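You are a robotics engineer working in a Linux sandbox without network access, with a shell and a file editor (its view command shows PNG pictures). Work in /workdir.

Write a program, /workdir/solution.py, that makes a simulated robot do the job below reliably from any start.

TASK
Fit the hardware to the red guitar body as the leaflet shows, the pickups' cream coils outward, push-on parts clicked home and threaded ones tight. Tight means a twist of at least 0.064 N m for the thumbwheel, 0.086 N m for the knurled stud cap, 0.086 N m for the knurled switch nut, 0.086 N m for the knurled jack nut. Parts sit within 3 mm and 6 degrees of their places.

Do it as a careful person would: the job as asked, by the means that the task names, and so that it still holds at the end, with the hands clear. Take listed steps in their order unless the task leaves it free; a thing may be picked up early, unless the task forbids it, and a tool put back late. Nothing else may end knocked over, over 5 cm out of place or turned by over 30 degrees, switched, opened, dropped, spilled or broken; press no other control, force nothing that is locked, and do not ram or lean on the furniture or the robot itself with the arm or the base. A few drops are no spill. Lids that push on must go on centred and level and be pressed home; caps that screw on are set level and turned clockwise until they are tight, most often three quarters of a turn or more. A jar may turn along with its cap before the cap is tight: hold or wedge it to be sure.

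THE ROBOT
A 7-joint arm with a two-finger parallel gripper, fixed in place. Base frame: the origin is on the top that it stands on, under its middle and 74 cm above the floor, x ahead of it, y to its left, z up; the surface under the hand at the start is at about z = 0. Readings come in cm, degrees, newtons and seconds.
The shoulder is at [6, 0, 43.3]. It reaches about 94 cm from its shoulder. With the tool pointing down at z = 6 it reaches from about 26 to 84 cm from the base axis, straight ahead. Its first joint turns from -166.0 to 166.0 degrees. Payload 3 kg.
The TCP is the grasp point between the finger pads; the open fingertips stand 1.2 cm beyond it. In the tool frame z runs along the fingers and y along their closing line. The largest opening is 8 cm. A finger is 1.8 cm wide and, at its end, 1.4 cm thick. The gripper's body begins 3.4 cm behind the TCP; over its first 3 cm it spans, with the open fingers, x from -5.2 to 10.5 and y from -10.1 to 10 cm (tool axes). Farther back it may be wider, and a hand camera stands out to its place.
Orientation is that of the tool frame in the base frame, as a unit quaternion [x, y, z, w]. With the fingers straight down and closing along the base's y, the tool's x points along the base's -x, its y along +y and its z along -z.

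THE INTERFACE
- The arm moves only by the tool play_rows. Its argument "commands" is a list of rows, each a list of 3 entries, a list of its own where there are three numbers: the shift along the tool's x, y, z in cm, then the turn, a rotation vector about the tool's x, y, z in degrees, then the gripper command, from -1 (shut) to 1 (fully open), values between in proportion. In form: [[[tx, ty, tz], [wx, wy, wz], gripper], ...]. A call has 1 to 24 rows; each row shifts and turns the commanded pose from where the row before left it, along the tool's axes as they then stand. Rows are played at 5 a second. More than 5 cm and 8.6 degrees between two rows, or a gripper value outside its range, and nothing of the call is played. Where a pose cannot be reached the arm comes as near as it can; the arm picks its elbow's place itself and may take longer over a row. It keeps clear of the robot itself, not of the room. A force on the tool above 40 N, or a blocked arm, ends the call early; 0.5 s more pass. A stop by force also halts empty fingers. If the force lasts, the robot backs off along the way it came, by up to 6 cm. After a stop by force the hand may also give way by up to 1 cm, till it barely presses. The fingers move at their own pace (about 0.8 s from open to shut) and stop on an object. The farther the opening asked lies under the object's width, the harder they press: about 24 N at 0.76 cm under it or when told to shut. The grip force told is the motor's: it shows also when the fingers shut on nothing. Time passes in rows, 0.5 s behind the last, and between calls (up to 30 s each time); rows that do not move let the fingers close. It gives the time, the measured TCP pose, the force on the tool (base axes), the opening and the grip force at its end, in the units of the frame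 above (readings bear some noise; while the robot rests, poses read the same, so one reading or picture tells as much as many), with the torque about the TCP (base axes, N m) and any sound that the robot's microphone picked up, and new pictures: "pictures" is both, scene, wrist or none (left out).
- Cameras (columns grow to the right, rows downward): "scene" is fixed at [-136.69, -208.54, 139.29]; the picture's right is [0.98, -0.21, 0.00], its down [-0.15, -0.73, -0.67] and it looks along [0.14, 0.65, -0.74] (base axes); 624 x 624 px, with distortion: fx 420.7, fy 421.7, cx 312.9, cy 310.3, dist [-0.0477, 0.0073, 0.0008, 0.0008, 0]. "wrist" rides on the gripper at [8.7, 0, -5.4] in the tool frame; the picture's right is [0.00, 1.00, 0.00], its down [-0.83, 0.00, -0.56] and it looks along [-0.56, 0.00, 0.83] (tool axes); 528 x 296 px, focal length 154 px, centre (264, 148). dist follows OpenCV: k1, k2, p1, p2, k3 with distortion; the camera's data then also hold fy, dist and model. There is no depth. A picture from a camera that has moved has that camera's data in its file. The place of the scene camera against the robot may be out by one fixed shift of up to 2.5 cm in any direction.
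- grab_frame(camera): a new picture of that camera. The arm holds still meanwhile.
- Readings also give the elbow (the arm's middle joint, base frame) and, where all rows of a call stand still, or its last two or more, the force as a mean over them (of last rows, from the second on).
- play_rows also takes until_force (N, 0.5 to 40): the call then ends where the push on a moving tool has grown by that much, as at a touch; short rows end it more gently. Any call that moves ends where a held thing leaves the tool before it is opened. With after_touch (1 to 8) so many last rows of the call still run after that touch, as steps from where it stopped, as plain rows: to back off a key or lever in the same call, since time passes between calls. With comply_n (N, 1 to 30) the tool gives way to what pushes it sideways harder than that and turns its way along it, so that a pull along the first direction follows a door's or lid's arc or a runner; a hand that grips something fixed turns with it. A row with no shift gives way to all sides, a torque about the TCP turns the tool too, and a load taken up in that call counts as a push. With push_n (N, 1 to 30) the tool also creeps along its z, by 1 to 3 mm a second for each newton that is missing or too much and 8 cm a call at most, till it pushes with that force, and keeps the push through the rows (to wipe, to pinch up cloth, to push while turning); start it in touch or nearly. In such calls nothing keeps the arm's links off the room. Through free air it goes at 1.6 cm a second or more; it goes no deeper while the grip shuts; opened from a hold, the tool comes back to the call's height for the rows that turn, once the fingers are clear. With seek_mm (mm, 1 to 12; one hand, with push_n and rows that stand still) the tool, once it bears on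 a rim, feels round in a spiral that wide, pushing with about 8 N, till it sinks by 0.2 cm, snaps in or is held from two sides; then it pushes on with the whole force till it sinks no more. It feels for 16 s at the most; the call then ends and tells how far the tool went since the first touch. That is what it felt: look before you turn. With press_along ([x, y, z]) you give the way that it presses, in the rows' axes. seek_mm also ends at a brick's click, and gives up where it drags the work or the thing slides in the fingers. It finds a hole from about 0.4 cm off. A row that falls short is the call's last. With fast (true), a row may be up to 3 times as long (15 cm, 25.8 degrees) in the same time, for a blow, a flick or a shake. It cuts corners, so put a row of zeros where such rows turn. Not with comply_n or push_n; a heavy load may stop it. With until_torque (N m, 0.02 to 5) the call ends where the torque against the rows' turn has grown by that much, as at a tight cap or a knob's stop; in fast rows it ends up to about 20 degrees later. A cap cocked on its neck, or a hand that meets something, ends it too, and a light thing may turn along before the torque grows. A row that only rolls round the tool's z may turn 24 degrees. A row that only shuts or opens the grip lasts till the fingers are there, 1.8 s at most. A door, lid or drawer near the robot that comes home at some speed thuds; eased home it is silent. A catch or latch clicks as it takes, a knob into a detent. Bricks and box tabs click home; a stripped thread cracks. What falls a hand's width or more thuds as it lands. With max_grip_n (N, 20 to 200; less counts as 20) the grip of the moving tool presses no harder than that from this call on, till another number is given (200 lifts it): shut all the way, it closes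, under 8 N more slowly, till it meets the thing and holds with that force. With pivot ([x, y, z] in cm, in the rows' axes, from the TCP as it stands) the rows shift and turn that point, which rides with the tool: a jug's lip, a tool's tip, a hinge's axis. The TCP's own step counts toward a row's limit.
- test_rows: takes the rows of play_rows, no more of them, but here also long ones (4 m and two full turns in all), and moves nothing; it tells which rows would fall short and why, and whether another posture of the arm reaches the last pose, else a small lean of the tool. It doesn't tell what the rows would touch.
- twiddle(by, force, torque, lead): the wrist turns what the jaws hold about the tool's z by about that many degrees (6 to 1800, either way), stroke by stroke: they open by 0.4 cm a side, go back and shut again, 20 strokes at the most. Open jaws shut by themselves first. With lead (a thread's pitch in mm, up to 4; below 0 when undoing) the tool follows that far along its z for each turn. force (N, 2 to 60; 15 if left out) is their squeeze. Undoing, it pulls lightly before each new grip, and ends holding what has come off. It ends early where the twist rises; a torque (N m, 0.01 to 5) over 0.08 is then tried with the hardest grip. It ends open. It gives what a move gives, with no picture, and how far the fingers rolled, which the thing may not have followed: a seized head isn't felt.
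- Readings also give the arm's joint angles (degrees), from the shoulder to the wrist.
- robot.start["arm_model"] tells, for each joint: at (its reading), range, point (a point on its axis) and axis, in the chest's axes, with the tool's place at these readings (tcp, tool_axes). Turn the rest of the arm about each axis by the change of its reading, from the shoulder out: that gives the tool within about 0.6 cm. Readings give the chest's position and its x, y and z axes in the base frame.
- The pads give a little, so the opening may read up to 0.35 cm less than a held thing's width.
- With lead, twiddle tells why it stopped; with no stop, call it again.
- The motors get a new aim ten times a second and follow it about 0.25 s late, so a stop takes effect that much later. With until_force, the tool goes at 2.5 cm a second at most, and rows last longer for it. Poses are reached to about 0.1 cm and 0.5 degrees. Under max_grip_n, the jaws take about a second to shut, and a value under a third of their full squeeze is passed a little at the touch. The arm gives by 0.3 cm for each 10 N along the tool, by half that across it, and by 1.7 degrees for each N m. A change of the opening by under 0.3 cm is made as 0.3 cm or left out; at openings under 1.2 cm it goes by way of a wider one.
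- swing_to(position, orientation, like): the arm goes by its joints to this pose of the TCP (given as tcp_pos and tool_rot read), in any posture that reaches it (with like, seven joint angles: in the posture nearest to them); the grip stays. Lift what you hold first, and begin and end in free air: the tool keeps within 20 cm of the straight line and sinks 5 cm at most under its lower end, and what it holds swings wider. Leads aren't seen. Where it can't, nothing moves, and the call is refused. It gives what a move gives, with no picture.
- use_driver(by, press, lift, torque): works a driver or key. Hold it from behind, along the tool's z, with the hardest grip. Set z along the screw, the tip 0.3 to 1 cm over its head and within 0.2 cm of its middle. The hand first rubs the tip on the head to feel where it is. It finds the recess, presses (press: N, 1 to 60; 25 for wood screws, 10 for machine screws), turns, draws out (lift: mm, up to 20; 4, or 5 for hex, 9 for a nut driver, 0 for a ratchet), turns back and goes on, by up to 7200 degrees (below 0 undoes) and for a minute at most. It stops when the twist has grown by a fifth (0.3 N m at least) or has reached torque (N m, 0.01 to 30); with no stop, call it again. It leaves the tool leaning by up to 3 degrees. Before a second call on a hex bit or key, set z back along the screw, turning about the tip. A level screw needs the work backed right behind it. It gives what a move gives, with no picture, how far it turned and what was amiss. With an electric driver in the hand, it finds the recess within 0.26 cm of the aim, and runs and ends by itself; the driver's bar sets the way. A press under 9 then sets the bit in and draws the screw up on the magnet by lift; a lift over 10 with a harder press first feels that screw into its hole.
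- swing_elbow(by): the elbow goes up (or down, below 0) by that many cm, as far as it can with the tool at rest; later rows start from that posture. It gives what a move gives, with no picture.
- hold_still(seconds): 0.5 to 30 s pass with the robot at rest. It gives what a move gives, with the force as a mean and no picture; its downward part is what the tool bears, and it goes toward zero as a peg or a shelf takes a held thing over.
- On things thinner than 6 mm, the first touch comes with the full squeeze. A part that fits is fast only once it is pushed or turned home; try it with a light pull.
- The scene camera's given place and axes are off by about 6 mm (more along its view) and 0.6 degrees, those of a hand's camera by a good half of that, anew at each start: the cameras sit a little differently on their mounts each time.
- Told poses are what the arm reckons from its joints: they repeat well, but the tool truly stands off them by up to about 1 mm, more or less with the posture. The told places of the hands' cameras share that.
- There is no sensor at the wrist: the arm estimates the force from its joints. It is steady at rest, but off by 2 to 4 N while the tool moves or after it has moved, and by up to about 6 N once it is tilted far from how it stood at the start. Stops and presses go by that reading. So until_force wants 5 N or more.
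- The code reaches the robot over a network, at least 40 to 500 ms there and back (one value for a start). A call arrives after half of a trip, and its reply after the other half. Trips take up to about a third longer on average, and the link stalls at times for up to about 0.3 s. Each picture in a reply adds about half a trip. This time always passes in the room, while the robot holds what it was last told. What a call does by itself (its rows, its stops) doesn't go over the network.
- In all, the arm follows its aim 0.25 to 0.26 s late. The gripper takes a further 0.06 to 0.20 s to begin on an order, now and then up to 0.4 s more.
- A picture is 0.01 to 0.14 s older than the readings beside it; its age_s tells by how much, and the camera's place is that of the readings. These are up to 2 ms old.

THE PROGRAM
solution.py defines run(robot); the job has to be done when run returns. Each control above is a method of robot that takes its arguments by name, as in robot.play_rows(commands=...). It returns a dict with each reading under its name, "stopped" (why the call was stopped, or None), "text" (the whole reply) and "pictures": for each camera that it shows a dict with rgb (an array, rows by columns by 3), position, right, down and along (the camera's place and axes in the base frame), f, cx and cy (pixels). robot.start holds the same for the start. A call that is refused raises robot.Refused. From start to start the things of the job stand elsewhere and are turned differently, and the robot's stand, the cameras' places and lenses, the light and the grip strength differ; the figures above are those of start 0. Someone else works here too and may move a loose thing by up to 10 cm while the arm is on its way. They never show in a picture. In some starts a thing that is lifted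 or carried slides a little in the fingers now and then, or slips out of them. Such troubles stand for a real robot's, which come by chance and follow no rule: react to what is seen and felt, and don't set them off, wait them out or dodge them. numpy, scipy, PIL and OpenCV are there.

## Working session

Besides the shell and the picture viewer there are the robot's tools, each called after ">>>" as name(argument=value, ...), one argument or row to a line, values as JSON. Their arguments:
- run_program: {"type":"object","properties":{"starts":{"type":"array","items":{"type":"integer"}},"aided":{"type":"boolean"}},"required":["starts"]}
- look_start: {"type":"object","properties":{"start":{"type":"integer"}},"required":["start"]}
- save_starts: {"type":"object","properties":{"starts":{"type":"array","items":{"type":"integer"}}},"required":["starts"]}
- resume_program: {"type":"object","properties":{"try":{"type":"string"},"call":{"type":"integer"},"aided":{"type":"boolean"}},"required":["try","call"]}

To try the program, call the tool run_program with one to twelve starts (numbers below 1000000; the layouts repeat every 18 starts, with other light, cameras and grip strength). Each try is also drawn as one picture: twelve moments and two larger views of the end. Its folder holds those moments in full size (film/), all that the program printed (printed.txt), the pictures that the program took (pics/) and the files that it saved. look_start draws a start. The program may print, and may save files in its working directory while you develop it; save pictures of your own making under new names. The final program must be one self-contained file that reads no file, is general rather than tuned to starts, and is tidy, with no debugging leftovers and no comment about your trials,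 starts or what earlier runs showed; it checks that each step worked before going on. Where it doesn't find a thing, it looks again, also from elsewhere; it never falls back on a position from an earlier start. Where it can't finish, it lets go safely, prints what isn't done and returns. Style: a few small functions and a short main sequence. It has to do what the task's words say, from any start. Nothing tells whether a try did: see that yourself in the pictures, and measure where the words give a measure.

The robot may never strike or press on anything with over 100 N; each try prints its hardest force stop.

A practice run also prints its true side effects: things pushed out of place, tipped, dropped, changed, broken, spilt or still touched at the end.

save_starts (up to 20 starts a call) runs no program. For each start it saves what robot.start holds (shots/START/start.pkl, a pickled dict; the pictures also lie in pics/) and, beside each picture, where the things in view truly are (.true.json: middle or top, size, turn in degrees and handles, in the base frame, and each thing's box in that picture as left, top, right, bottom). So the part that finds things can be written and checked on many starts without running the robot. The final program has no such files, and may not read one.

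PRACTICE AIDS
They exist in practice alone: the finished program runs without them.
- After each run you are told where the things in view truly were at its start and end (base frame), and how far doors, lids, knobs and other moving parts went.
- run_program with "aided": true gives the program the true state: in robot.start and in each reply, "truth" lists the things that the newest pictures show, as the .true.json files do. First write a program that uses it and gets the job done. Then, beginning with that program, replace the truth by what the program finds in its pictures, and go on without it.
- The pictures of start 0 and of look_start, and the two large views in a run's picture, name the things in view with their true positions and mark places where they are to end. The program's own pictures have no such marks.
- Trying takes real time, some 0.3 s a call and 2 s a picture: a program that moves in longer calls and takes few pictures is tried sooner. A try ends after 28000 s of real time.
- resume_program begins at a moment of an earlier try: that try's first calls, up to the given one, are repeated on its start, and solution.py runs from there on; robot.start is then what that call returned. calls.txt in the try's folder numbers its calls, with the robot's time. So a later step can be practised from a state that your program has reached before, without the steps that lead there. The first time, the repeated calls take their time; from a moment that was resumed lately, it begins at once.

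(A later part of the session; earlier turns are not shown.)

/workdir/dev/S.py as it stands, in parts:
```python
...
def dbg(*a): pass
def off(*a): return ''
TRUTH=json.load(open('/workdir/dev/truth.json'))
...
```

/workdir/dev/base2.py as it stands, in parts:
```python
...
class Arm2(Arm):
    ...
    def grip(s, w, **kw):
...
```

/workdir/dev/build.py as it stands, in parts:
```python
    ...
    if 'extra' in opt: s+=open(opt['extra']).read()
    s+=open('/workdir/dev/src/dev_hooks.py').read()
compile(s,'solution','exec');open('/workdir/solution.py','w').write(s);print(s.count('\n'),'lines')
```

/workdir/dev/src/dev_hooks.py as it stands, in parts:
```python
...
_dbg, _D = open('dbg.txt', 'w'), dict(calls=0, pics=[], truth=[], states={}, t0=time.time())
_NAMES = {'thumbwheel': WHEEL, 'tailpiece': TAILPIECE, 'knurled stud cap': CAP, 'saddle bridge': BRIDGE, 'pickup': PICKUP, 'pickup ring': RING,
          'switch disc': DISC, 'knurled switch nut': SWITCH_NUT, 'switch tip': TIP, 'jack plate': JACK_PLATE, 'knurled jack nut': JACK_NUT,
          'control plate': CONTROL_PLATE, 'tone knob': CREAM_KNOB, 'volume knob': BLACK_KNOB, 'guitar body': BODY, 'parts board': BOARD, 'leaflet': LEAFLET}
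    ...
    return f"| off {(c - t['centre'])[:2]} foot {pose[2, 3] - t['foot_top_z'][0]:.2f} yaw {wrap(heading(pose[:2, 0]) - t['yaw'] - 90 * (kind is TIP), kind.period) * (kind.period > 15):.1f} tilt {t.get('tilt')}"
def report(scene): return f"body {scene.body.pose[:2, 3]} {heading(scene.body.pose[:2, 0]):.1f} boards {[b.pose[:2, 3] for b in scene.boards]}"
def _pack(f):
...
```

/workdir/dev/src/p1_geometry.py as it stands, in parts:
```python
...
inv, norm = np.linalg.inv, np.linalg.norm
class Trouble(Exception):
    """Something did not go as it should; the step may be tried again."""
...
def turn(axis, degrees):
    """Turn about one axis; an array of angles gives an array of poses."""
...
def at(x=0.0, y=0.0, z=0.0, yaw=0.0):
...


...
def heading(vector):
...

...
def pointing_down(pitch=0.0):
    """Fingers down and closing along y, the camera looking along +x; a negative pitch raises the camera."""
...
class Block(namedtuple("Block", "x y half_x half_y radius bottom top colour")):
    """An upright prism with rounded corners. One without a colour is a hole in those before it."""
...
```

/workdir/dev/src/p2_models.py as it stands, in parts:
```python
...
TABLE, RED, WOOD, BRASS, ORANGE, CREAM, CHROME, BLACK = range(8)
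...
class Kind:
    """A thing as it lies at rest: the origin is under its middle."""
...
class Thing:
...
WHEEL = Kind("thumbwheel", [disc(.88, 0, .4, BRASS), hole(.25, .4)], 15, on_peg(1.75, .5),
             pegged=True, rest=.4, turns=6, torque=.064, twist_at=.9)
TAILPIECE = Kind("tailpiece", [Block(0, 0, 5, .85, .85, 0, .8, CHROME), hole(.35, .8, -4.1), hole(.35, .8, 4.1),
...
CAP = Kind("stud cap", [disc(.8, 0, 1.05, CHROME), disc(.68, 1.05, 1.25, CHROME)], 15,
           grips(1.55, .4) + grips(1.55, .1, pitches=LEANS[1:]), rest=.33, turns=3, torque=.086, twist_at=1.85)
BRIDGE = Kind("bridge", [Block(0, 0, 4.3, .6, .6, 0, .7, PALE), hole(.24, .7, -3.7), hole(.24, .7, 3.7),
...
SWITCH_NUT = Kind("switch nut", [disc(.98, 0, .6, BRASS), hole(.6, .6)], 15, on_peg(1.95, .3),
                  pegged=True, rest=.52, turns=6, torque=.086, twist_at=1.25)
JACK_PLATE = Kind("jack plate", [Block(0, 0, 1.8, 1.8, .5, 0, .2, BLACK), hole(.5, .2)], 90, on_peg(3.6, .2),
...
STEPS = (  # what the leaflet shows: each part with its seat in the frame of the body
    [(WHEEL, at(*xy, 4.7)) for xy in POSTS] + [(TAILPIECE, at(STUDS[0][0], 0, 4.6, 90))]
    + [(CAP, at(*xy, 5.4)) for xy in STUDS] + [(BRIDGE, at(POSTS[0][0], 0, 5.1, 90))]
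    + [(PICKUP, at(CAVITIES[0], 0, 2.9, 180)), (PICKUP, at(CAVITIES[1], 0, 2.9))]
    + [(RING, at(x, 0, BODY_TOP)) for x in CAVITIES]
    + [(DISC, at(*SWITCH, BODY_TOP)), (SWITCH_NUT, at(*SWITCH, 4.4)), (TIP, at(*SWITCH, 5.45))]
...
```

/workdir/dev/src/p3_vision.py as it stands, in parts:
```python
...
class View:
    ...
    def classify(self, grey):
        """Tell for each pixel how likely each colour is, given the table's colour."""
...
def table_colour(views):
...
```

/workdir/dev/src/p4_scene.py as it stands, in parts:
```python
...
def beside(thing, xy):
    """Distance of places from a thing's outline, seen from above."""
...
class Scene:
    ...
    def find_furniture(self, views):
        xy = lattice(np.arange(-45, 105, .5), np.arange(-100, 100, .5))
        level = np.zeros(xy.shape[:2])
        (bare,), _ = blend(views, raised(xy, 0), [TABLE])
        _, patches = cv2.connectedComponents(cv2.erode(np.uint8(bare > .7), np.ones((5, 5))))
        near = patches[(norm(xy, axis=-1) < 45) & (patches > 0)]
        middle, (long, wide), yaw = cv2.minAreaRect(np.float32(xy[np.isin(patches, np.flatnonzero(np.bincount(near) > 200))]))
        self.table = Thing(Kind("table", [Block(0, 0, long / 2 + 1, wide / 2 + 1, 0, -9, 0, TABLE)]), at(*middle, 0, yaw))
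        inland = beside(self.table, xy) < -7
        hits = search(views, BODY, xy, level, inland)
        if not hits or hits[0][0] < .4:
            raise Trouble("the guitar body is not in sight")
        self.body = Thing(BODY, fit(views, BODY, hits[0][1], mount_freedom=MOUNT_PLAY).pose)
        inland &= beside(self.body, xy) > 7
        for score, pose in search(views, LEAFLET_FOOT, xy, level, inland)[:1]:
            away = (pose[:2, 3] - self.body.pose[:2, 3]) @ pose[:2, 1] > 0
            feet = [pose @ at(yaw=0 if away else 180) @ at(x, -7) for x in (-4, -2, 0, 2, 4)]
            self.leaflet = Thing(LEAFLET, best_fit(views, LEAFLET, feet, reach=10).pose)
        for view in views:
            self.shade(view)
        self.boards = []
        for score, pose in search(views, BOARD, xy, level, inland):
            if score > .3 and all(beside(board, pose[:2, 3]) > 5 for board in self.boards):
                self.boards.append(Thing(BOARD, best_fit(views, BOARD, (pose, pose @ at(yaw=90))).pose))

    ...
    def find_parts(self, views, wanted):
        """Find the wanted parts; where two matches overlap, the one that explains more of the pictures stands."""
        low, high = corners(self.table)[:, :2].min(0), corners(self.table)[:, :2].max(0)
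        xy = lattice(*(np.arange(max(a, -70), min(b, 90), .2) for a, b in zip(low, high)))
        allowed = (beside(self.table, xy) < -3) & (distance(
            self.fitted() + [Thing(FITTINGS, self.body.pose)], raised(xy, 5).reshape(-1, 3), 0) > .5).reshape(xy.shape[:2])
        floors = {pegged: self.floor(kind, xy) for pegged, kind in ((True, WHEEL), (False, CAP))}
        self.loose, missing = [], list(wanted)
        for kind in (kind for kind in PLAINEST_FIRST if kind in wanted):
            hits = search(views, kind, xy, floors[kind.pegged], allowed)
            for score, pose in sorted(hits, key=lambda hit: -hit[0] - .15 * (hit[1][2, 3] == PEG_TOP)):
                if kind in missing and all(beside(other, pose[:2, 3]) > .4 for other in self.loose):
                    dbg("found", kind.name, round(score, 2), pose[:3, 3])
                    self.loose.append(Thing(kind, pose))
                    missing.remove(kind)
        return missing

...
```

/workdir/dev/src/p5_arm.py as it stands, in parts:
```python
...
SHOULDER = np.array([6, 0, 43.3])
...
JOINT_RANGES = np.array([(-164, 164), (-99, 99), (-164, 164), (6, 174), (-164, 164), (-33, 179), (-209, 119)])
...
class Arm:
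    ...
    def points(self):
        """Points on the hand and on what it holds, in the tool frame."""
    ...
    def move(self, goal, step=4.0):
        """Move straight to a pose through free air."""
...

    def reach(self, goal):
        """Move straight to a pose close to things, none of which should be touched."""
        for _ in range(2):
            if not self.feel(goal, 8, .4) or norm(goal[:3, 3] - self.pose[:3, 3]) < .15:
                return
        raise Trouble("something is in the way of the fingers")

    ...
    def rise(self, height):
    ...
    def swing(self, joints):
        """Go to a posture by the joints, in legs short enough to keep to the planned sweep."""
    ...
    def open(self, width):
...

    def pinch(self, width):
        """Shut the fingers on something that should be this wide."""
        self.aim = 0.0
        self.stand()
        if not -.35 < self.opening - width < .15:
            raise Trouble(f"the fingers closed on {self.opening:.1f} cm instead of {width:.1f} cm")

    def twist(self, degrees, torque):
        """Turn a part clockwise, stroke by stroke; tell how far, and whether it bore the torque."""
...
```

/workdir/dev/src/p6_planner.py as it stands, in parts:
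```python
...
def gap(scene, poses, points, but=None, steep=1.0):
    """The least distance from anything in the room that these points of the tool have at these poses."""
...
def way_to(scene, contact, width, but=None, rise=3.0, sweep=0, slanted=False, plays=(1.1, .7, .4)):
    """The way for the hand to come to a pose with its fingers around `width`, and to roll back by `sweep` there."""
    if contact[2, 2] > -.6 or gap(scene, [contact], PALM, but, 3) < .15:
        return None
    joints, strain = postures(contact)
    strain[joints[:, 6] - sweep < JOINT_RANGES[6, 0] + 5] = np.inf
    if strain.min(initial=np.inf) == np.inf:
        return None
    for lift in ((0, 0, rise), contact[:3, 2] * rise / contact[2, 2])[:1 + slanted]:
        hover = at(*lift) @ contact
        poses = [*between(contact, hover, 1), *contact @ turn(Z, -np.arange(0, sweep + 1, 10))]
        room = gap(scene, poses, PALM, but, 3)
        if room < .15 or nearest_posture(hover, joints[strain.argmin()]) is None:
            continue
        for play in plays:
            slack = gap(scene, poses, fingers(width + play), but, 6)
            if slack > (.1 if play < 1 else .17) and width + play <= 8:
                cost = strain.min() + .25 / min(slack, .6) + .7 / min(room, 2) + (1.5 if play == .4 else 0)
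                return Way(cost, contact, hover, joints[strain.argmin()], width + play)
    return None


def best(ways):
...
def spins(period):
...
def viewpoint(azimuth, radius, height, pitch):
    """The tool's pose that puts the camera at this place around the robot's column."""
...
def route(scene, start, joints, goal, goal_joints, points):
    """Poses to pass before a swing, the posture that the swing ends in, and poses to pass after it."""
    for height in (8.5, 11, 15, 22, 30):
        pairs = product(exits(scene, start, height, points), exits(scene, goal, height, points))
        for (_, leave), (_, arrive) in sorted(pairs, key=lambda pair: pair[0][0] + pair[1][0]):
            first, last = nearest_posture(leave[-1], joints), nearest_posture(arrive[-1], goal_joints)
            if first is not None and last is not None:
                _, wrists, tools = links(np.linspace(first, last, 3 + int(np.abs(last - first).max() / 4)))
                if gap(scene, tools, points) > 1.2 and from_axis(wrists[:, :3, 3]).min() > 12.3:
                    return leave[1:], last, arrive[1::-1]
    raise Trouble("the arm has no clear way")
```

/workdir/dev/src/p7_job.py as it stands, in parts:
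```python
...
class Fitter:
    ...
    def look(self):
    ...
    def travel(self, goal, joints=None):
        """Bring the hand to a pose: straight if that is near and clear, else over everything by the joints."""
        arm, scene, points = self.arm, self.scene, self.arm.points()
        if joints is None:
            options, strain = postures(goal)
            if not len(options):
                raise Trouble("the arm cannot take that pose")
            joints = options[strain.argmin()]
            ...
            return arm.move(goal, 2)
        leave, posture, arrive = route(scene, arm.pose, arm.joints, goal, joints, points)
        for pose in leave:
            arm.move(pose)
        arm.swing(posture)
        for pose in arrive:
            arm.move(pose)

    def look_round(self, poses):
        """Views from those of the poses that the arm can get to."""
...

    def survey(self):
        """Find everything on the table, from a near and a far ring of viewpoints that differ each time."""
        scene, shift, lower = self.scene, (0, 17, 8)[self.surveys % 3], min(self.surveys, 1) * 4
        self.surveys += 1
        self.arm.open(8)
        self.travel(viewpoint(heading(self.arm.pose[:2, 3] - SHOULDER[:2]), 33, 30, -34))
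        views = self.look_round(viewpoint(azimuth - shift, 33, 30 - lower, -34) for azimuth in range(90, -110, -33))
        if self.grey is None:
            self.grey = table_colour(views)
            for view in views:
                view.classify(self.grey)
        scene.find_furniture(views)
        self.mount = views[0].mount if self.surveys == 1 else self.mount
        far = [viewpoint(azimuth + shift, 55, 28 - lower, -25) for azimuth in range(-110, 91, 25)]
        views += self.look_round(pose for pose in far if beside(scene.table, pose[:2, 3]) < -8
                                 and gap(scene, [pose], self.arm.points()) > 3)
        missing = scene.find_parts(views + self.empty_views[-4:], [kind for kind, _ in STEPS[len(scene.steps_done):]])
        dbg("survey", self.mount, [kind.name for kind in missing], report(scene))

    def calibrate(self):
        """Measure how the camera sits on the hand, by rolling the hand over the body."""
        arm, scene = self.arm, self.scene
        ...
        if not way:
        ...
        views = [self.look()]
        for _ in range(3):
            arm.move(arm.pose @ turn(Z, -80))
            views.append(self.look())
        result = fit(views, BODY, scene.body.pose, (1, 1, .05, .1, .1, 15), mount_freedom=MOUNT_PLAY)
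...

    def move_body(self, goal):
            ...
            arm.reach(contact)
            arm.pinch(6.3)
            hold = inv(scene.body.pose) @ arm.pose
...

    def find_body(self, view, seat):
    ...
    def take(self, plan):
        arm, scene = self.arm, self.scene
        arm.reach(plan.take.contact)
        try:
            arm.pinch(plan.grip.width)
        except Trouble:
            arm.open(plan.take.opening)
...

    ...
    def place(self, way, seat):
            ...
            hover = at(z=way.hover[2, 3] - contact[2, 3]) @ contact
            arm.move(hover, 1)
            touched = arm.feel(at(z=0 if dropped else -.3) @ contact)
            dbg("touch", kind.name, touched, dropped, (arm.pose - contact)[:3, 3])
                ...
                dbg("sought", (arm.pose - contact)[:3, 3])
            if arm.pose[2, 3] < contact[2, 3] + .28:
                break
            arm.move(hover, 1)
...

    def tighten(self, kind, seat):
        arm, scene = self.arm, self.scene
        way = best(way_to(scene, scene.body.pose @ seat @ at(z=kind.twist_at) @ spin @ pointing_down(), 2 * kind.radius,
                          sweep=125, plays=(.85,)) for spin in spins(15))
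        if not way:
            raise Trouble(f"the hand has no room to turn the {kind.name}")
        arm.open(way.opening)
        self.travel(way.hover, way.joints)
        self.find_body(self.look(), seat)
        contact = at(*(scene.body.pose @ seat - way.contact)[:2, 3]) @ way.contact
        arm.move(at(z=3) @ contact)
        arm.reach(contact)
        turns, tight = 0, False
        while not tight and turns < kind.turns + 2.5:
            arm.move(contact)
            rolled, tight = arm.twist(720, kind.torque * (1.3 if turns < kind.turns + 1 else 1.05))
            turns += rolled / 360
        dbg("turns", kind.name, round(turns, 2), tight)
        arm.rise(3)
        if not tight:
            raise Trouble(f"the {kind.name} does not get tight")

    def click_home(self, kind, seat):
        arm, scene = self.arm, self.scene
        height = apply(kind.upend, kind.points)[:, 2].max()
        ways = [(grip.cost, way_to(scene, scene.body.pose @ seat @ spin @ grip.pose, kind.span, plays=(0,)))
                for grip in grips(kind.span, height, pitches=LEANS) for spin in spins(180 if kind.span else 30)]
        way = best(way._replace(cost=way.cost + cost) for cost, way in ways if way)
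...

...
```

View /workdir/pics/a.png

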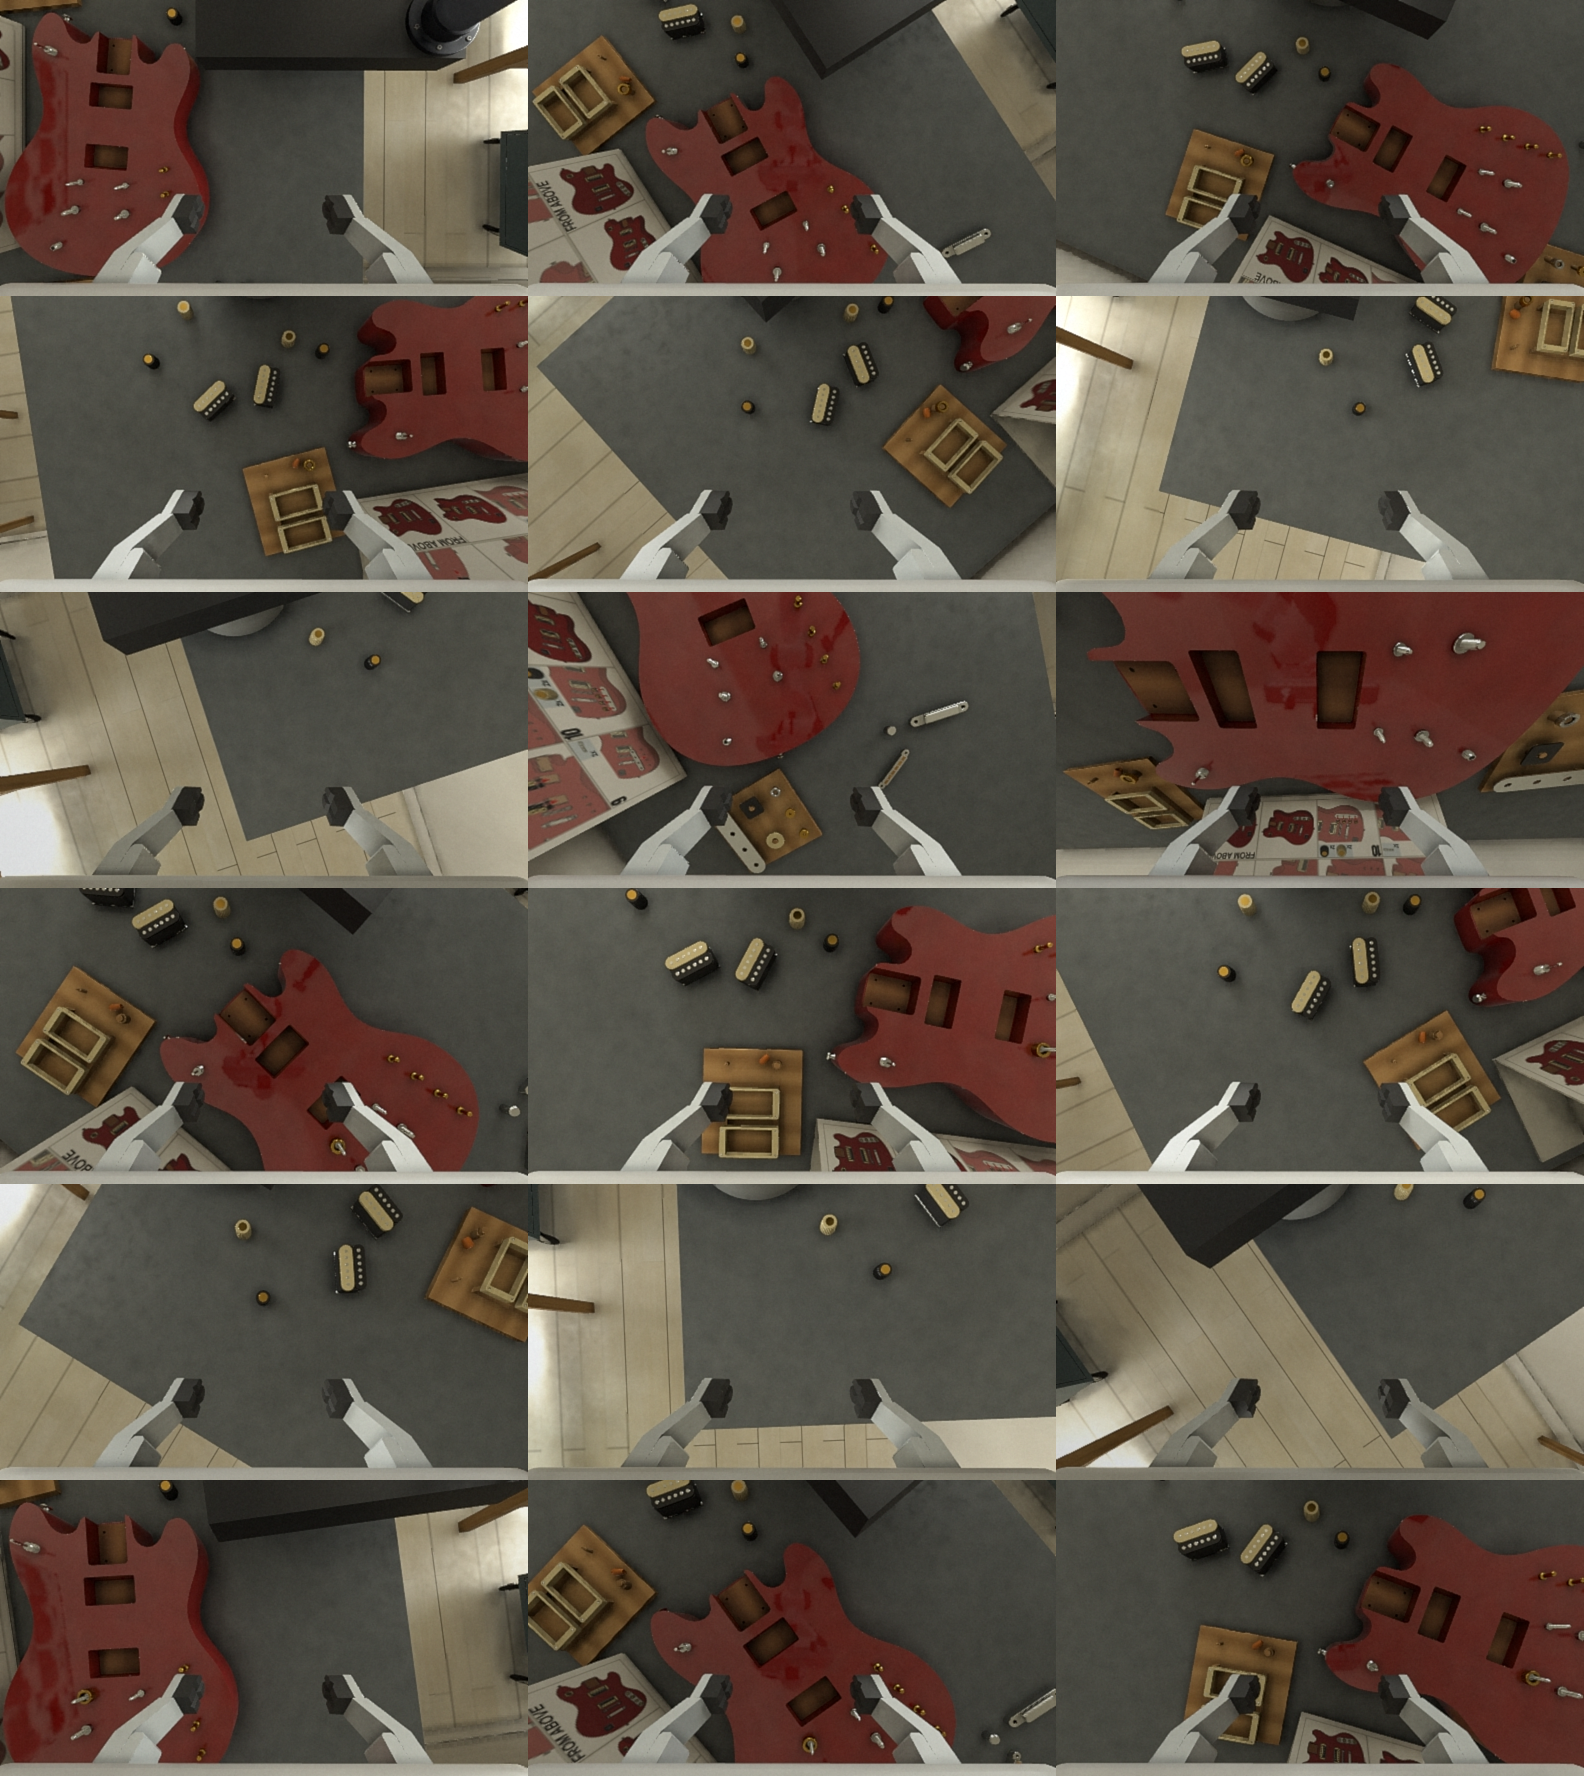

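```bash
cd /workdir/dev; cat > ed.py <<'EOF'
def sub(f,*pairs):
    p=f'/workdir/dev/src/{f}.py' if not f.endswith('.py') else f; s=open(p).read()
    for a,b in zip(pairs[::2],pairs[1::2]):
        assert s.count(a)==1,(s.count(a),a); s=s.replace(a,b)
    open(p,'w').write(s)
def cut(f,a,b,new):
    p=f'/workdir/dev/src/{f}.py'; s=open(p).read(); i=s.index(a); j=s.index(b,i) if b else len(s)
    open(p,'w').write(s[:i]+new+s[j:])
EOF
python - <<'EOF'
from ed import *
cut('p7_job','    def survey(self):','    def calibrate','''    def survey(self):
        """Find everything on the table: first from on high, then from closer by. The viewpoints differ each time."""
        scene, shift = self.scene, (0, 17, 8)[self.surveys % 3]
        self.surveys += 1
        self.arm.open(8)
        self.travel(viewpoint(heading(self.arm.pose[:2, 3] - SHOULDER[:2]), 33, 30, -34))
        views = self.look_round([viewpoint(azimuth - shift, 33, 30, -34) for azimuth in range(90, -110, -39)]
                                + [viewpoint(azimuth + shift, 45, 38, -12) for azimuth in range(-90, 90, 34)])
        if self.grey is None:
            self.grey = table_colour(views)
            for view in views:
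                view.classify(self.grey)
        scene.find_furniture(views)
        self.mount = self.mount if self.mount.any() else views[0].mount
        closer = [viewpoint(azimuth - shift, 58, 27, -25) for azimuth in range(90, -110, -22)]
        views += self.look_round(pose for pose in closer if beside(scene.table, pose[:2, 3]) < -10
                                 and gap(scene, [pose], self.arm.points()) > 3)
        missing = scene.find_parts(views + self.empty_views[-4:], [kind for kind, _ in STEPS[len(scene.steps_done):]])
        dbg("survey", self.mount, len(views), [kind.name for kind in missing], report(scene))

''')
sub('p7_job','''        for _ in range(3):
            arm.move(arm.pose @ turn(Z, -80))
''','''        for _ in range(3):
            arm.swing(arm.joints + np.eye(7)[6] * 80)
''','''        for pose in leave:
            arm.move(pose)
        arm.swing(posture)
        for pose in arrive:
            arm.move(pose)
''','''        arm.follow(leave)
        arm.swing(posture)
        arm.follow(arrive)
''','''            arm.pinch(plan.grip.width)
''','''            arm.pinch(plan.grip.width, .14 if plan.final else .5)
''','arm.pinch(6.3)','arm.pinch(6.25, .3)',
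'''        arm.reach(plan.take.contact)
''','''        arm.settle(plan.take.hover)
        arm.reach(plan.take.contact)
''','''            arm.move(hover, 1)
            touched''','''            arm.settle(hover)
            touched''','''            if arm.pose[2, 3] < contact[2, 3] + .28:
''','''            if (touched or dropped) and arm.pose[2, 3] < contact[2, 3] + .28:
''','at(z=0 if dropped else -.3)','at(z=0 if dropped else -.35)')
cut('p7_job','    def tighten(self','    def click_home','''    def tighten(self, kind, seat):
        """Turn a threaded part down until it bears the torque twice running."""
        arm, scene = self.arm, self.scene
        contacts = scene.body.pose @ seat @ at(z=kind.twist_at) @ spins(15) @ pointing_down()
        way = (best(way_to(scene, contact, 2 * kind.radius, sweep=175, plays=(.85,)) for contact in contacts)
               or best(way_to(scene, contact, 2 * kind.radius, plays=(.85,)) for contact in contacts))
        if not way:
            raise Trouble(f"the hand has no room to turn the {kind.name}")
        arm.open(way.opening)
        self.travel(way.hover, way.joints)
        self.find_body(self.look(), seat)
        contact = at(*(scene.body.pose @ seat - way.contact)[:2, 3]) @ way.contact
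        arm.settle(at(z=3) @ contact)
        arm.reach(contact)
        turns, held, tight = 0, False, False
        while not tight and turns < kind.turns + 2.5:
            arm.settle(contact)
            rolled, stopped = arm.twist(120 if held else 700, kind.torque * (1.3 if turns < kind.turns + 1 else 1.05))
            turns, held, tight = turns + max(rolled, 20) / 360, stopped, held and stopped and rolled < 20
            dbg("twist", rolled, stopped, round(heading((inv(contact) @ arm.pose)[:2, 0])), (arm.pose - contact)[:3, 3])
            arm.follow([contact @ turn(Z, heading((inv(contact @ turn(Z, 60)) @ arm.pose)[:2, 0]) / 2 + 30)])
        dbg("turns", kind.name, round(turns, 2), tight)
        arm.rise(3)
        if not tight:
            raise Trouble(f"the {kind.name} does not get tight")

''')
sub('p5_arm','''    def reach(self, goal):
''','''    def follow(self, poses):
        """Move by way of these poses, leaving out those that the hand is at."""
        for pose in poses:
            if np.abs((pose - self.pose) * (10, 10, 10, 1)).max() > .3:
                self.move(pose)

    def settle(self, goal):
        """Move to a pose, and make good what the arm misses it by."""
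        for _ in range(3):
            if np.abs((goal - self.pose) * (6, 6, 6, 1)).max() > .04:
                self.move(goal, 1)

    def reach(self, goal):
''','''    def pinch(self, width):
        """Shut the fingers on something that should be this wide."""''','''    def pinch(self, width, doubt):
        """Shut the fingers on something that should be this wide; the pads give a little."""''',
'if not -.35 < self.opening - width < .15:','if abs(self.opening + .08 - width) > doubt:')
sub('p6_planner','and to roll back by `sweep` there','and to roll on by `sweep` there','joints[:, 6] - sweep < JOINT_RANGES[6, 0] + 5','joints[:, 6] + sweep > JOINT_RANGES[6, 1] - 3','turn(Z, -np.arange(0, sweep + 1, 10))','turn(Z, np.arange(0, sweep + 1, 10))',
'''            if first is not None and last is not None:
''','''            if first is None and norm(leave[-1] - start) < 6:
                first = joints
            if first is not None and last is not None:
''')
sub('p2_models','torque=.064, twist_at=.9','torque=.064, twist_at=1.05','torque=.086, twist_at=1.85','torque=.086, twist_at=1.92')
s=open('src/p2_models.py').read().replace('twist_at=1.25','twist_at=1.38');open('src/p2_models.py','w').write(s)
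sub('p4_scene','''        self.table = Thing(Kind("table", [Block(0, 0, long / 2 + 1, wide / 2 + 1, 0, -9, 0, TABLE)]), at(*middle, 0, yaw))
''','''        self.table = self.table or Thing(Kind("table", [Block(0, 0, long / 2 + 1, wide / 2 + 1, 0, -9, 0, TABLE)]), at(*middle, 0, yaw))
''','dbg("found", kind.name, round(score, 2), pose[:3, 3])','dbg("found", kind.name, round(score, 2), pose[:3, 3], where(kind, pose))')
sub('dev_hooks','def report(scene)','''def where(kind, pose):
    ts = [t for p in _D['pics'] for t in p['truth'] if _NAMES.get(t['name']) is kind]
    d = min([norm(np.array(t['centre'][:2]) - pose[:2, 3]) for t in ts], default=-1)
    return f"WRONG {d:.1f}" if d > .7 else ''
def report(scene)''')
EOF
sed -i "s/^def off(\*a): return ''/def off(*a): return ''\nwhere=off/" S.py; python build.py
```

```text
1380 lines
```

>>> run_program(
  starts=[14,0,3,9,16,7],
  aided=true,
)

```text
start 14: the program ran to its end; ended at 1167 s after 512 calls; force stops 2, the hardest at 40 N; side effects: none; picture: runs/027_start14/film.png
truly, at the start (base frame, cm): guitar body middle [39.1, -5.6, 3.2], turned -133.0 degrees; pickup middle [6.1, -18.3, 1.2], turned 144.0 degrees; pickup middle [-10.9, -16.3, 1.2], turned -44.0 degrees; tailpiece middle [59.6, 27.0, 0.7], turned 169.0 degrees; saddle bridge middle [40.3, 27.9, 0.7], turned -15.0 degrees; control plate middle [70.0, 8.5, 1.8], turned -135.0 degrees; switch disc middle [68.2, 15.2, 1.8], turned -135.0 degrees; jack plate middle [62.6, 9.5, 1.8], turned -135.0 degrees; pickup ring middle [21.1, -32.7, 2.1], turned -47.0 degrees; pickup ring middle [25.1, -37.0, 2.1], turned -47.0 degrees; knurled stud cap middle [49.5, 28.7, 0.6], turned -33.0 degrees; knurled stud cap middle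 [43.7, 37.3, 0.6], turned 21.0 degrees; knurled jack nut middle [58.3, 13.1, 2.0], turned -135.0 degrees; parts board middle [66.1, 12.4, 1.1], turned -135.0 degrees
truly, at the end (base frame, cm): guitar body middle [39.1, -5.6, 3.2], turned -133.0 degrees; pickup middle [6.1, -18.3, 1.2], turned 144.0 degrees; pickup middle [-10.9, -16.3, 1.2], turned -44.0 degrees; tailpiece middle [46.3, 2.1, 5.3], turned -43.0 degrees; saddle bridge middle [40.3, 27.9, 0.7], turned -15.0 degrees; control plate middle [70.0, 8.5, 1.8], turned -135.0 degrees; switch disc middle [68.2, 15.2, 1.8], turned -135.0 degrees; jack plate middle [62.6, 9.5, 1.8], turned -135.0 degrees; pickup ring middle [21.1, -32.7, 2.1], turned -47.0 degrees; pickup ring middle [25.1, -37.0, 2.1], turned -47.0 degrees; thumbwheel middle [45.9, -3.8, 4.9], turned -136.0 degrees; knurled stud cap middle [49.5, 28.7, 0.6], turned -33.0 degrees; thumbwheel middle [40.5, 1.3, 4.9], turned 153.0 degrees; volume knob middle [8.3, -28.3, 0.7], turned 167.0 degrees; tone knob middle [4.7, -46.4, 0.7], turned 35.0 degrees; tone knob middle [19.1, -47.4, 0.7], turned -95.0 degrees
Trying again: the stud cap is not where it was.
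Trying again: the arm was stopped (the force on the tool passed its limit at 40 N (the readings are from after the stop); the commanded pose is now the measured one).
Trying again: the stud cap is not where it was.
Trying again: the arm was stopped (the force on the tool passed its limit at 40 N (the readings are from after the stop); the commanded pose is now the measured one).
Stopped: the stud cap is not where it was. Not fitted: stud cap, bridge, pickup, pickup, pickup ring, pickup ring, switch disc, switch nut, switch tip, jack plate, jack nut, control plate, cream knob, black knob, cream knob, black knob.

start 0: the program ran to its end; ended at 952 s after 469 calls; force stops 0; side effects: none; picture: runs/027_start0/film.png
truly, at the start (base frame, cm): guitar body middle [32.0, 33.2, 3.2], turned -95.0 degrees; pickup middle [28.3, -2.9, 1.2], turned -110.0 degrees; pickup middle [29.5, -12.9, 1.2], turned -145.0 degrees; control plate middle [48.4, 67.4, 1.8], turned -83.0 degrees; jack plate middle [43.0, 62.2, 1.8], turned -83.0 degrees; pickup ring middle [49.9, -1.0, 2.1], turned 6.0 degrees; pickup ring middle [55.7, -0.3, 2.1], turned 6.0 degrees; knurled switch nut middle [43.7, 2.4, 2.0], turned -84.0 degrees; switch tip middle [43.1, 0.3, 1.3], turned -149.0 degrees; leaflet middle [61.4, 31.0, 13.3], turned -90.0 degrees; parts board middle [50.3, -0.9, 1.1], turned -84.0 degrees
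truly, at the end (base frame, cm): guitar body middle [31.9, 33.1, 3.2], turned -94.0 degrees; pickup middle [28.3, -2.9, 1.2], turned -110.0 degrees; pickup middle [29.5, -12.9, 1.2], turned -145.0 degrees; tailpiece middle [32.8, 43.7, 5.3], turned -4.0 degrees; saddle bridge middle [16.4, 66.8, 0.7], turned 35.0 degrees; control plate middle [48.4, 67.4, 1.8], turned -83.0 degrees; pickup ring middle [49.9, -1.0, 2.1], turned 6.0 degrees; pickup ring middle [55.7, -0.3, 2.1], turned 6.0 degrees; thumbwheel middle [36.1, 38.8, 4.9], turned -84.0 degrees; knurled stud cap middle [14.7, 59.6, 0.6], turned -50.0 degrees; volume knob middle [22.9, 8.5, 0.7], turned -77.0 degrees; tone knob middle [19.8, 2.5, 0.7], turned -55.0 degrees; knurled switch nut middle [43.7, 2.4, 2.0], turned -84.0 degrees; switch tip middle [43.1, 0.3, 1.3], turned -149.0 degrees; leaflet middle [61.4, 31.0, 13.3], turned -90.0 degrees; parts board middle [50.3, -0.9, 1.1], turned -84.0 degrees
Trying again: the tailpiece does not go onto its seat.
Trying again: the stud cap is not where it was.
Trying again: the stud cap is not where it was.
Trying again: the stud cap is not where it was.
One viewpoint is left out: the arm has no clear way.
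Stopped: the stud cap is not where it was. Not fitted: stud cap, stud cap, bridge, pickup, pickup, pickup ring, pickup ring, switch disc, switch nut, switch tip, jack plate, jack nut, control plate, cream knob, black knob, cream knob, black knob.

start 3: the program ran to its end; ended at 999 s after 450 calls; force stops 1, the hardest at 40 N; side effects: none; picture: runs/027_start3/film.png
truly, at the start (base frame, cm): guitar body middle [29.8, -0.1, 3.2], turned -93.0 degrees; pickup middle [-1.7, -28.6, 1.2], turned 41.0 degrees; pickup middle [23.5, -36.2, 1.2], turned 91.0 degrees; control plate middle [50.5, 37.0, 1.8], turned -91.0 degrees; switch disc middle [44.6, 40.7, 1.8], turned -91.0 degrees; jack plate middle [44.4, 32.7, 1.8], turned -91.0 degrees; pickup ring middle [37.6, -33.5, 2.1], turned 0.0 degrees; pickup ring middle [43.5, -33.5, 2.1], turned 0.0 degrees; thumbwheel middle [39.1, 42.3, 1.9], turned -91.0 degrees; thumbwheel middle [39.0, 37.3, 1.9], turned -91.0 degrees; knurled jack nut middle [38.9, 32.3, 2.0], turned -91.0 degrees; leaflet middle [59.3, -9.5, 13.3], turned -88.0 degrees; parts board middle [38.0, -33.5, 1.1], turned -90.0 degrees
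truly, at the end (base frame, cm): guitar body middle [29.8, -0.1, 3.2], turned -93.0 degrees; pickup middle [-1.7, -28.6, 1.2], turned 41.0 degrees; pickup middle [23.5, -36.2, 1.2], turned 91.0 degrees; tailpiece middle [30.4, 10.5, 5.3], turned 176.0 degrees; saddle bridge middle [25.6, 26.8, 0.7], turned -6.0 degrees; control plate middle [50.6, 37.0, 1.8], turned -92.0 degrees; switch disc middle [44.6, 40.7, 1.8], turned -92.0 degrees; jack plate middle [44.4, 32.7, 1.8], turned -92.0 degrees; pickup ring middle [37.6, -33.5, 2.1], turned 0.0 degrees; pickup ring middle [43.5, -33.5, 2.1], turned 0.0 degrees; thumbwheel middle [33.9, 5.7, 4.9], turned -16.0 degrees; knurled stud cap middle [16.6, 25.6, 0.6], turned 72.0 degrees; thumbwheel middle [26.5, 6.1, 4.9], turned -1.0 degrees; knurled stud cap middle [19.5, 37.3, 0.6], turned -61.0 degrees; volume knob middle [23.1, -29.6, 0.7], turned -30.0 degrees; tone knob middle [10.0, -45.5, 0.7], turned 80.0 degrees
Trying again: the stud cap is not where it was.
Trying again: the stud cap is not where it was.
Trying again: the arm was stopped (stopped in row 6: the force on the tool passed its limit at 40 N (the readings are from after the stop); the commanded pose is now the measured one).
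Stopped: the stud cap is not where it was. Not fitted: stud cap, stud cap, bridge, pickup, pickup, pickup ring, pickup ring, switch disc, switch nut, switch tip, jack plate, jack nut, control plate, cream knob, black knob, cream knob, black knob.

start 9: the program ran to its end; ended at 1275 s after 581 calls; force stops 1, the hardest at 43 N; side effects: none; picture: runs/027_start9/film.png
truly, at the start (base frame, cm): guitar body middle [31.0, 18.4, 3.2], turned -92.0 degrees; pickup middle [17.2, -10.8, 1.2], turned -95.0 degrees; pickup middle [23.5, -18.3, 1.2], turned -87.0 degrees; tailpiece middle [17.6, 49.0, 0.7], turned 18.0 degrees; saddle bridge middle [8.9, 61.8, 0.7], turned 75.0 degrees; control plate middle [44.2, 57.1, 1.8], turned -64.0 degrees; switch disc middle [37.3, 57.5, 1.8], turned -64.0 degrees; jack plate middle [40.8, 50.4, 1.8], turned -64.0 degrees; pickup ring middle [37.2, -21.1, 2.1], turned 1.0 degrees; pickup ring middle [43.1, -21.1, 2.1], turned 1.0 degrees; knurled stud cap middle [6.9, 54.5, 0.6], turned 66.0 degrees; knurled stud cap middle [14.3, 66.5, 0.6], turned -154.0 degrees; tone knob middle [26.7, -8.3, 0.7], turned -114.0 degrees; knurled switch nut middle [31.4, -17.2, 2.0], turned -89.0 degrees; parts board middle [39.3, 54.6, 1.1], turned -64.0 degrees
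truly, at the end (base frame, cm): guitar body middle [30.9, 18.4, 3.2], turned -92.0 degrees; pickup middle [17.2, -10.8, 1.2], turned -95.0 degrees; pickup middle [23.5, -18.3, 1.2], turned -87.0 degrees; tailpiece middle [31.2, 28.9, 5.3], turned -2.0 degrees; saddle bridge middle [8.9, 61.8, 0.7], turned 75.0 degrees; control plate middle [44.2, 57.1, 1.8], turned -64.0 degrees; pickup ring middle [37.2, -21.1, 2.1], turned 1.0 degrees; pickup ring middle [43.1, -21.1, 2.1], turned 1.0 degrees; thumbwheel middle [34.8, 24.2, 4.9], turned -78.0 degrees; knurled stud cap middle [6.9, 54.5, 0.6], turned 66.0 degrees; thumbwheel middle [27.4, 24.4, 4.9], turned 13.0 degrees; knurled stud cap middle [35.3, 28.8, 6.0], turned 138.0 degrees; tone knob middle [26.7, -8.3, 0.7], turned -114.0 degrees; knurled switch nut middle [31.4, -17.2, 2.0], turned -89.0 degrees; leaflet middle [56.4, 11.4, 13.3], turned -103.0 degrees; parts board middle [39.3, 54.6, 1.1], turned -64.0 degrees
Trying again: the stud cap is not where it was.
Trying again: the stud cap is not where it was.
Trying again: the stud cap is out of reach.
Trying again: the stud cap is not where it was.
One viewpoint is left out: the arm has no clear way.
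Trying again: the arm was stopped (stopped in row 5: the force on the tool passed its limit at 43 N (the readings are from after the stop); the commanded pose is now the measured one).
Stopped: the stud cap is out of reach. Not fitted: stud cap, bridge, pickup, pickup, pickup ring, pickup ring, switch disc, switch nut, switch tip, jack plate, jack nut, control plate, cream knob, black knob, cream knob, black knob.

start 16: the program ran to its end; ended at 1100 s after 458 calls; force stops 2, the hardest at 40 N; side effects: none; picture: runs/027_start16/film.png
truly, at the start (base frame, cm): guitar body middle [31.0, -9.0, 3.2], turned -90.0 degrees; pickup middle [15.7, -37.4, 1.2], turned -97.0 degrees; pickup middle [24.7, -61.7, 1.2], turned -9.0 degrees; control plate middle [44.5, 24.2, 1.8], turned -94.0 degrees; switch disc middle [38.7, 28.2, 1.8], turned -94.0 degrees; jack plate middle [38.1, 20.2, 1.8], turned -94.0 degrees; pickup ring middle [41.9, -42.5, 2.1], turned 13.0 degrees; pickup ring middle [47.6, -41.2, 2.1], turned 13.0 degrees; knurled switch nut middle [35.3, -39.9, 2.0], turned -77.0 degrees; leaflet middle [60.3, -1.5, 13.3], turned -88.0 degrees; parts board middle [39.0, 24.6, 1.1], turned -94.0 degrees
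truly, at the end (base frame, cm): guitar body middle [30.3, -8.1, 3.2], turned -90.0 degrees; pickup middle [15.7, -37.4, 1.2], turned -97.0 degrees; pickup middle [24.7, -61.7, 1.2], turned -9.0 degrees; tailpiece middle [30.2, 2.4, 5.3], turned 0.0 degrees; control plate middle [44.5, 24.2, 1.8], turned -94.0 degrees; switch disc middle [38.7, 28.2, 1.8], turned -94.0 degrees; jack plate middle [38.1, 20.2, 1.8], turned -94.0 degrees; pickup ring middle [41.9, -42.5, 2.1], turned 13.0 degrees; pickup ring middle [47.6, -41.2, 2.1], turned 13.0 degrees; thumbwheel middle [34.0, -2.1, 4.9], turned 121.0 degrees; knurled stud cap middle [22.2, 16.9, 0.6], turned -104.0 degrees; thumbwheel middle [26.6, -2.1, 4.9], turned 118.0 degrees; knurled stud cap middle [34.4, 2.5, 6.0], turned -129.0 degrees; volume knob middle [4.3, -19.6, 0.7], turned -72.0 degrees; tone knob middle [10.7, -30.7, 0.7], turned 30.0 degrees; volume knob middle [27.8, -43.5, 0.7], turned -9.0 degrees
Trying again: the stud cap is not where it was.
Trying again: the arm was stopped (stopped in row 2: the force on the tool passed its limit at 40 N (the readings are from after the stop); the commanded pose is now the measured one).
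Trying again: the stud cap is out of reach.
Stopped: the arm was stopped (stopped in row 6: the force on the tool passed its limit at 40 N (the readings are from after the stop); the commanded pose is now the measured one). Not fitted: stud cap, bridge, pickup, pickup, pickup ring, pickup ring, switch disc, switch nut, switch tip, jack plate, jack nut, control plate, cream knob, black knob, cream knob, black knob.

start 7: the program ran to its end; ended at 688 s after 297 calls; force stops 0; side effects: none; picture: runs/027_start7/film.png
truly, at the start (base frame, cm): guitar body middle [37.7, -7.5, 3.2], turned -135.0 degrees; pickup middle [7.2, -46.9, 1.2], turned -155.0 degrees; pickup middle [-1.0, -24.0, 1.2], turned -127.0 degrees; tailpiece middle [49.9, 26.0, 0.7], turned 128.0 degrees; saddle bridge middle [63.5, 27.3, 0.7], turned -22.0 degrees; control plate middle [76.1, 1.4, 1.8], turned -157.0 degrees; switch disc middle [77.0, 8.3, 1.8], turned -157.0 degrees; jack plate middle [69.7, 5.2, 1.8], turned -157.0 degrees; pickup ring middle [24.5, -45.2, 2.1], turned -40.0 degrees; pickup ring middle [29.0, -49.0, 2.1], turned -40.0 degrees; knurled stud cap middle [66.0, 19.7, 0.6], turned 123.0 degrees; knurled stud cap middle [40.3, 28.2, 0.6], turned 109.0 degrees; volume knob middle [4.3, -16.5, 0.7], turned -172.0 degrees; tone knob middle [-9.8, -22.4, 0.7], turned -145.0 degrees; tone knob middle [1.7, -40.7, 0.7], turned -176.0 degrees
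truly, at the end (base frame, cm): guitar body middle [37.6, -7.5, 3.2], turned -135.0 degrees; pickup middle [7.2, -46.9, 1.2], turned -155.0 degrees; pickup middle [-1.0, -24.0, 1.2], turned -127.0 degrees; tailpiece middle [49.9, 26.0, 0.7], turned 128.0 degrees; saddle bridge middle [63.5, 27.3, 0.7], turned -22.0 degrees; pickup ring middle [24.5, -45.2, 2.1], turned -40.0 degrees; pickup ring middle [29.0, -49.0, 2.1], turned -40.0 degrees; knurled stud cap middle [66.0, 19.7, 0.6], turned 123.0 degrees; thumbwheel middle [44.5, -5.8, 4.9], turned -168.0 degrees; knurled stud cap middle [40.3, 28.2, 0.6], turned 109.0 degrees; volume knob middle [4.3, -16.5, 0.7], turned -172.0 degrees; tone knob middle [-9.8, -22.4, 0.7], turned -145.0 degrees; volume knob middle [6.3, -30.9, 0.7], turned -84.0 degrees; tone knob middle [1.7, -40.7, 0.7], turned -176.0 degrees; knurled switch nut middle [22.6, -38.6, 2.0], turned -131.0 degrees; switch tip middle [17.9, -21.1, 0.5], turned 117.0 degrees
Trying again: the fingers closed on 1.9 cm instead of 1.8 cm.
Trying again: the thumbwheel is not in sight.
Trying again: the thumbwheel is not in sight.
Stopped: the thumbwheel is not in sight. Not fitted: thumbwheel, tailpiece, stud cap, stud cap, bridge, pickup, pickup, pickup ring, pickup ring, switch disc, switch nut, switch tip, jack plate, jack nut, control plate, cream knob, black knob, cream knob, black knob.
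```

```bash
cd /workdir; for s in 14 3 9 16; do echo "== $s"; grep -B4 "passed its limit" runs/027_start$s/dbg.txt | grep -v TROUBLE | cut -c1-170 | head -7; done; grep -h "WRONG\|^survey" runs/027_start{0,7,3}/dbg.txt | cut -c1-150 | head -24
```

```text
== 14
  . 314 t850.3 play_rows 3  [51.4   1.52 13.78] F [-0.7, -0.3, -1.4] w 2.75 g 0.0 q [ -7  21   7 144  -9  14 -38]  
  . pic 53
seated stud cap [-0.07 -0.01  0.01] 0.0 support 0.33 like 0.19 | off [ 0.03 -0.  ] foot 0.00 yaw 0.0 tilt 0
==== step 4 stud cap call 316 real 704
  . 317 t854.1 swing_to   [ 60.18 -17.59  11.18] F [-1.2, -1.4, -0.7] w 2.75 g 0.1 q [-15  35  -2 125  -3   9   0] the force on the tool passed its limit at 40 N (the rea
--
found stud cap 0.45 [ 56.04 -32.4    0.  ] WRONG 32.4
== 3
survey [-0.2  -0.15 -0.11  0.1  -0.2  -0.06] 16 ['switch nut'] body [29.84 -0.05] -93.3 boards [array([45.05, 37.07]), array([57.1 ,  3.33])]
  . 370 t870.7 play_rows 3  [ 25.61 -60.53  18.46] F [1.0, 2.6, 0.8] w 2.62 g 0.0 q [-70  48  -2  79   1  77   0]  
  . 371 t873.1 play_rows 4  [ 25.52 -60.47  31.5 ] F [0.7, 1.4, -0.5] w 2.62 g 0.0 q [-69  38  -3  76   1  89  -1]  
  . 372 t876.0 swing_to   [50.03 -9.78 31.2 ] F [2.8, 0.4, -1.4] w 2.62 g 0.0 q [ -8  -5  -4 145   0  40  78]  
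  . 373 t878.2 play_rows 6  [50.02 -9.8   8.82] F [2.2, 1.4, 0.5] w 2.62 g 0.1 q [ -9  30  -1 142   5   7  73] stopped in row 6: the force on the tool passed its limit at
== 9
survey [ 0.37  0.44  0.01  0.07 -0.22  0.07] 14 ['switch nut'] body [30.89 18.41] -91.9 boards [array([39.28, 54.59]), array([55.55, -5.89])]
  . 523 t1176.7 play_rows 3  [ 56.88 -38.27  18.37] F [-1.5, 0.6, -1.2] w 7.99 g 0.0 q [ -8  57 -39  78  31  82 -16]  
  . 524 t1179.2 play_rows 4  [ 56.79 -38.41  31.43] F [-1.3, -0.6, -0.3] w 7.99 g 0.1 q [ -7  47 -44  75  26  94 -15]  
  . 525 t1183.0 swing_to   [ 57.88 -10.54  31.39] F [-0.5, -0.7, -0.5] w 7.99 g 0.0 q [ -14   12   -3  119   23   64 -136]  
  . 526 t1185.5 play_rows 7  [ 58.22 -10.6   21.07] F [-2.9, 1.5, 2.7] w 7.99 g 0.0 q [ -18   24    1  119   26   53 -141] stopped in row 5: the force on the tool passed 
== 16
  . 331 t898.6 play_rows 6  [52.01 20.88  8.04] F [0.9, 0.3, 0.4] w 2.6 g 0.1 q [ 28  35  -2 131   6  13 -40]  
  . pic 54
again stud cap 0.33 [54.96 19.84  0.  ] moved [4.56 1.64] support 0.14 like 0.32 
plan stud cap 5.7 True [54.96 19.84  1.6 ] [ 0.  0. -1.] 2.6500000000000004
  . 334 t901.3 play_rows 3  [52.4  20.82  7.85] F [-0.3, 1.4, 0.0] w 2.6 g 0.1 q [ 28  36  -3 131   6  12 -40] stopped in row 2: the force on the tool passed its limit at
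--
  . 449 t1081.3 play_rows 3  [ 10.53 -63.49  18.43] F [-2.4, 2.5, 0.0] w 2.63 g 0.0 q [-84  48  -2  79   1  76   0]  stops so far: 1, the hardest at 40 N
survey [ 0.04 -0.03  0.05  0.01  0.04 -0.14] 14 [] body [32.   33.23] -94.5 boards [array([50.19, -0.93]), array([42.9 , 66.63])]
found pickup ring 0.14 [40.  64.9  1.7] WRONG 66.6
found pickup ring 0.13 [44.2 67.7  1.7] WRONG 68.9
found pickup 0.31 [ 28.8 -12.1   0. ] WRONG 1.1
found switch disc 0.25 [ 11.4 -15.5   0. ] WRONG 90.9
found cream knob 0.31 [ 20.  -23.7   0. ] WRONG 11.5
found black knob 0.13 [50.4 46.5  0. ] WRONG 46.9
found switch tip 0.16 [32.8 33.1  4.2] WRONG 34.4
found jack nut 0.36 [68.  39.1  0. ] WRONG 37.5
survey [ 0.02  0.01  0.08 -0.01  0.03 -0.09] 14 ['switch nut'] body [31.9  33.18] -94.3 boards [array([42.84, 66.63])]
found pickup ring 0.14 [40.2 65.1  1.7] WRONG 66.8
found pickup ring 0.13 [44.6 71.3  1.7] WRONG 72.5
found switch disc 0.25 [ 11.4 -15.5   0. ] WRONG 90.9
found cream knob 0.31 [ 20.  -23.7   0. ] WRONG 11.5
found black knob 0.11 [35.6 56.3  0. ] WRONG 49.5
found switch tip 0.16 [32.8 17.9  4.2] WRONG 20.4
found jack nut 0.21 [49.  76.1  0. ] WRONG 18.8
survey [ 0.02  0.01  0.08 -0.01  0.03 -0.09] 14 ['switch nut'] body [31.93 33.19] -94.3 boards [array([42.9 , 66.66])]
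found pickup ring 0.14 [39.2 65.5  1.7] WRONG 67.4
found pickup ring 0.13 [44.8 70.9  1.7] WRONG 72.0
found pickup 0.15 [ 30.  -13.9   0. ] WRONG 1.1
found pickup 0.14 [51.4 41.9  0. ] WRONG 50.4
found switch disc 0.28 [ 11.4 -15.5   0. ] WRONG 90.9
found cream knob 0.31 [22.8  8.5  0. ] WRONG 6.7
```

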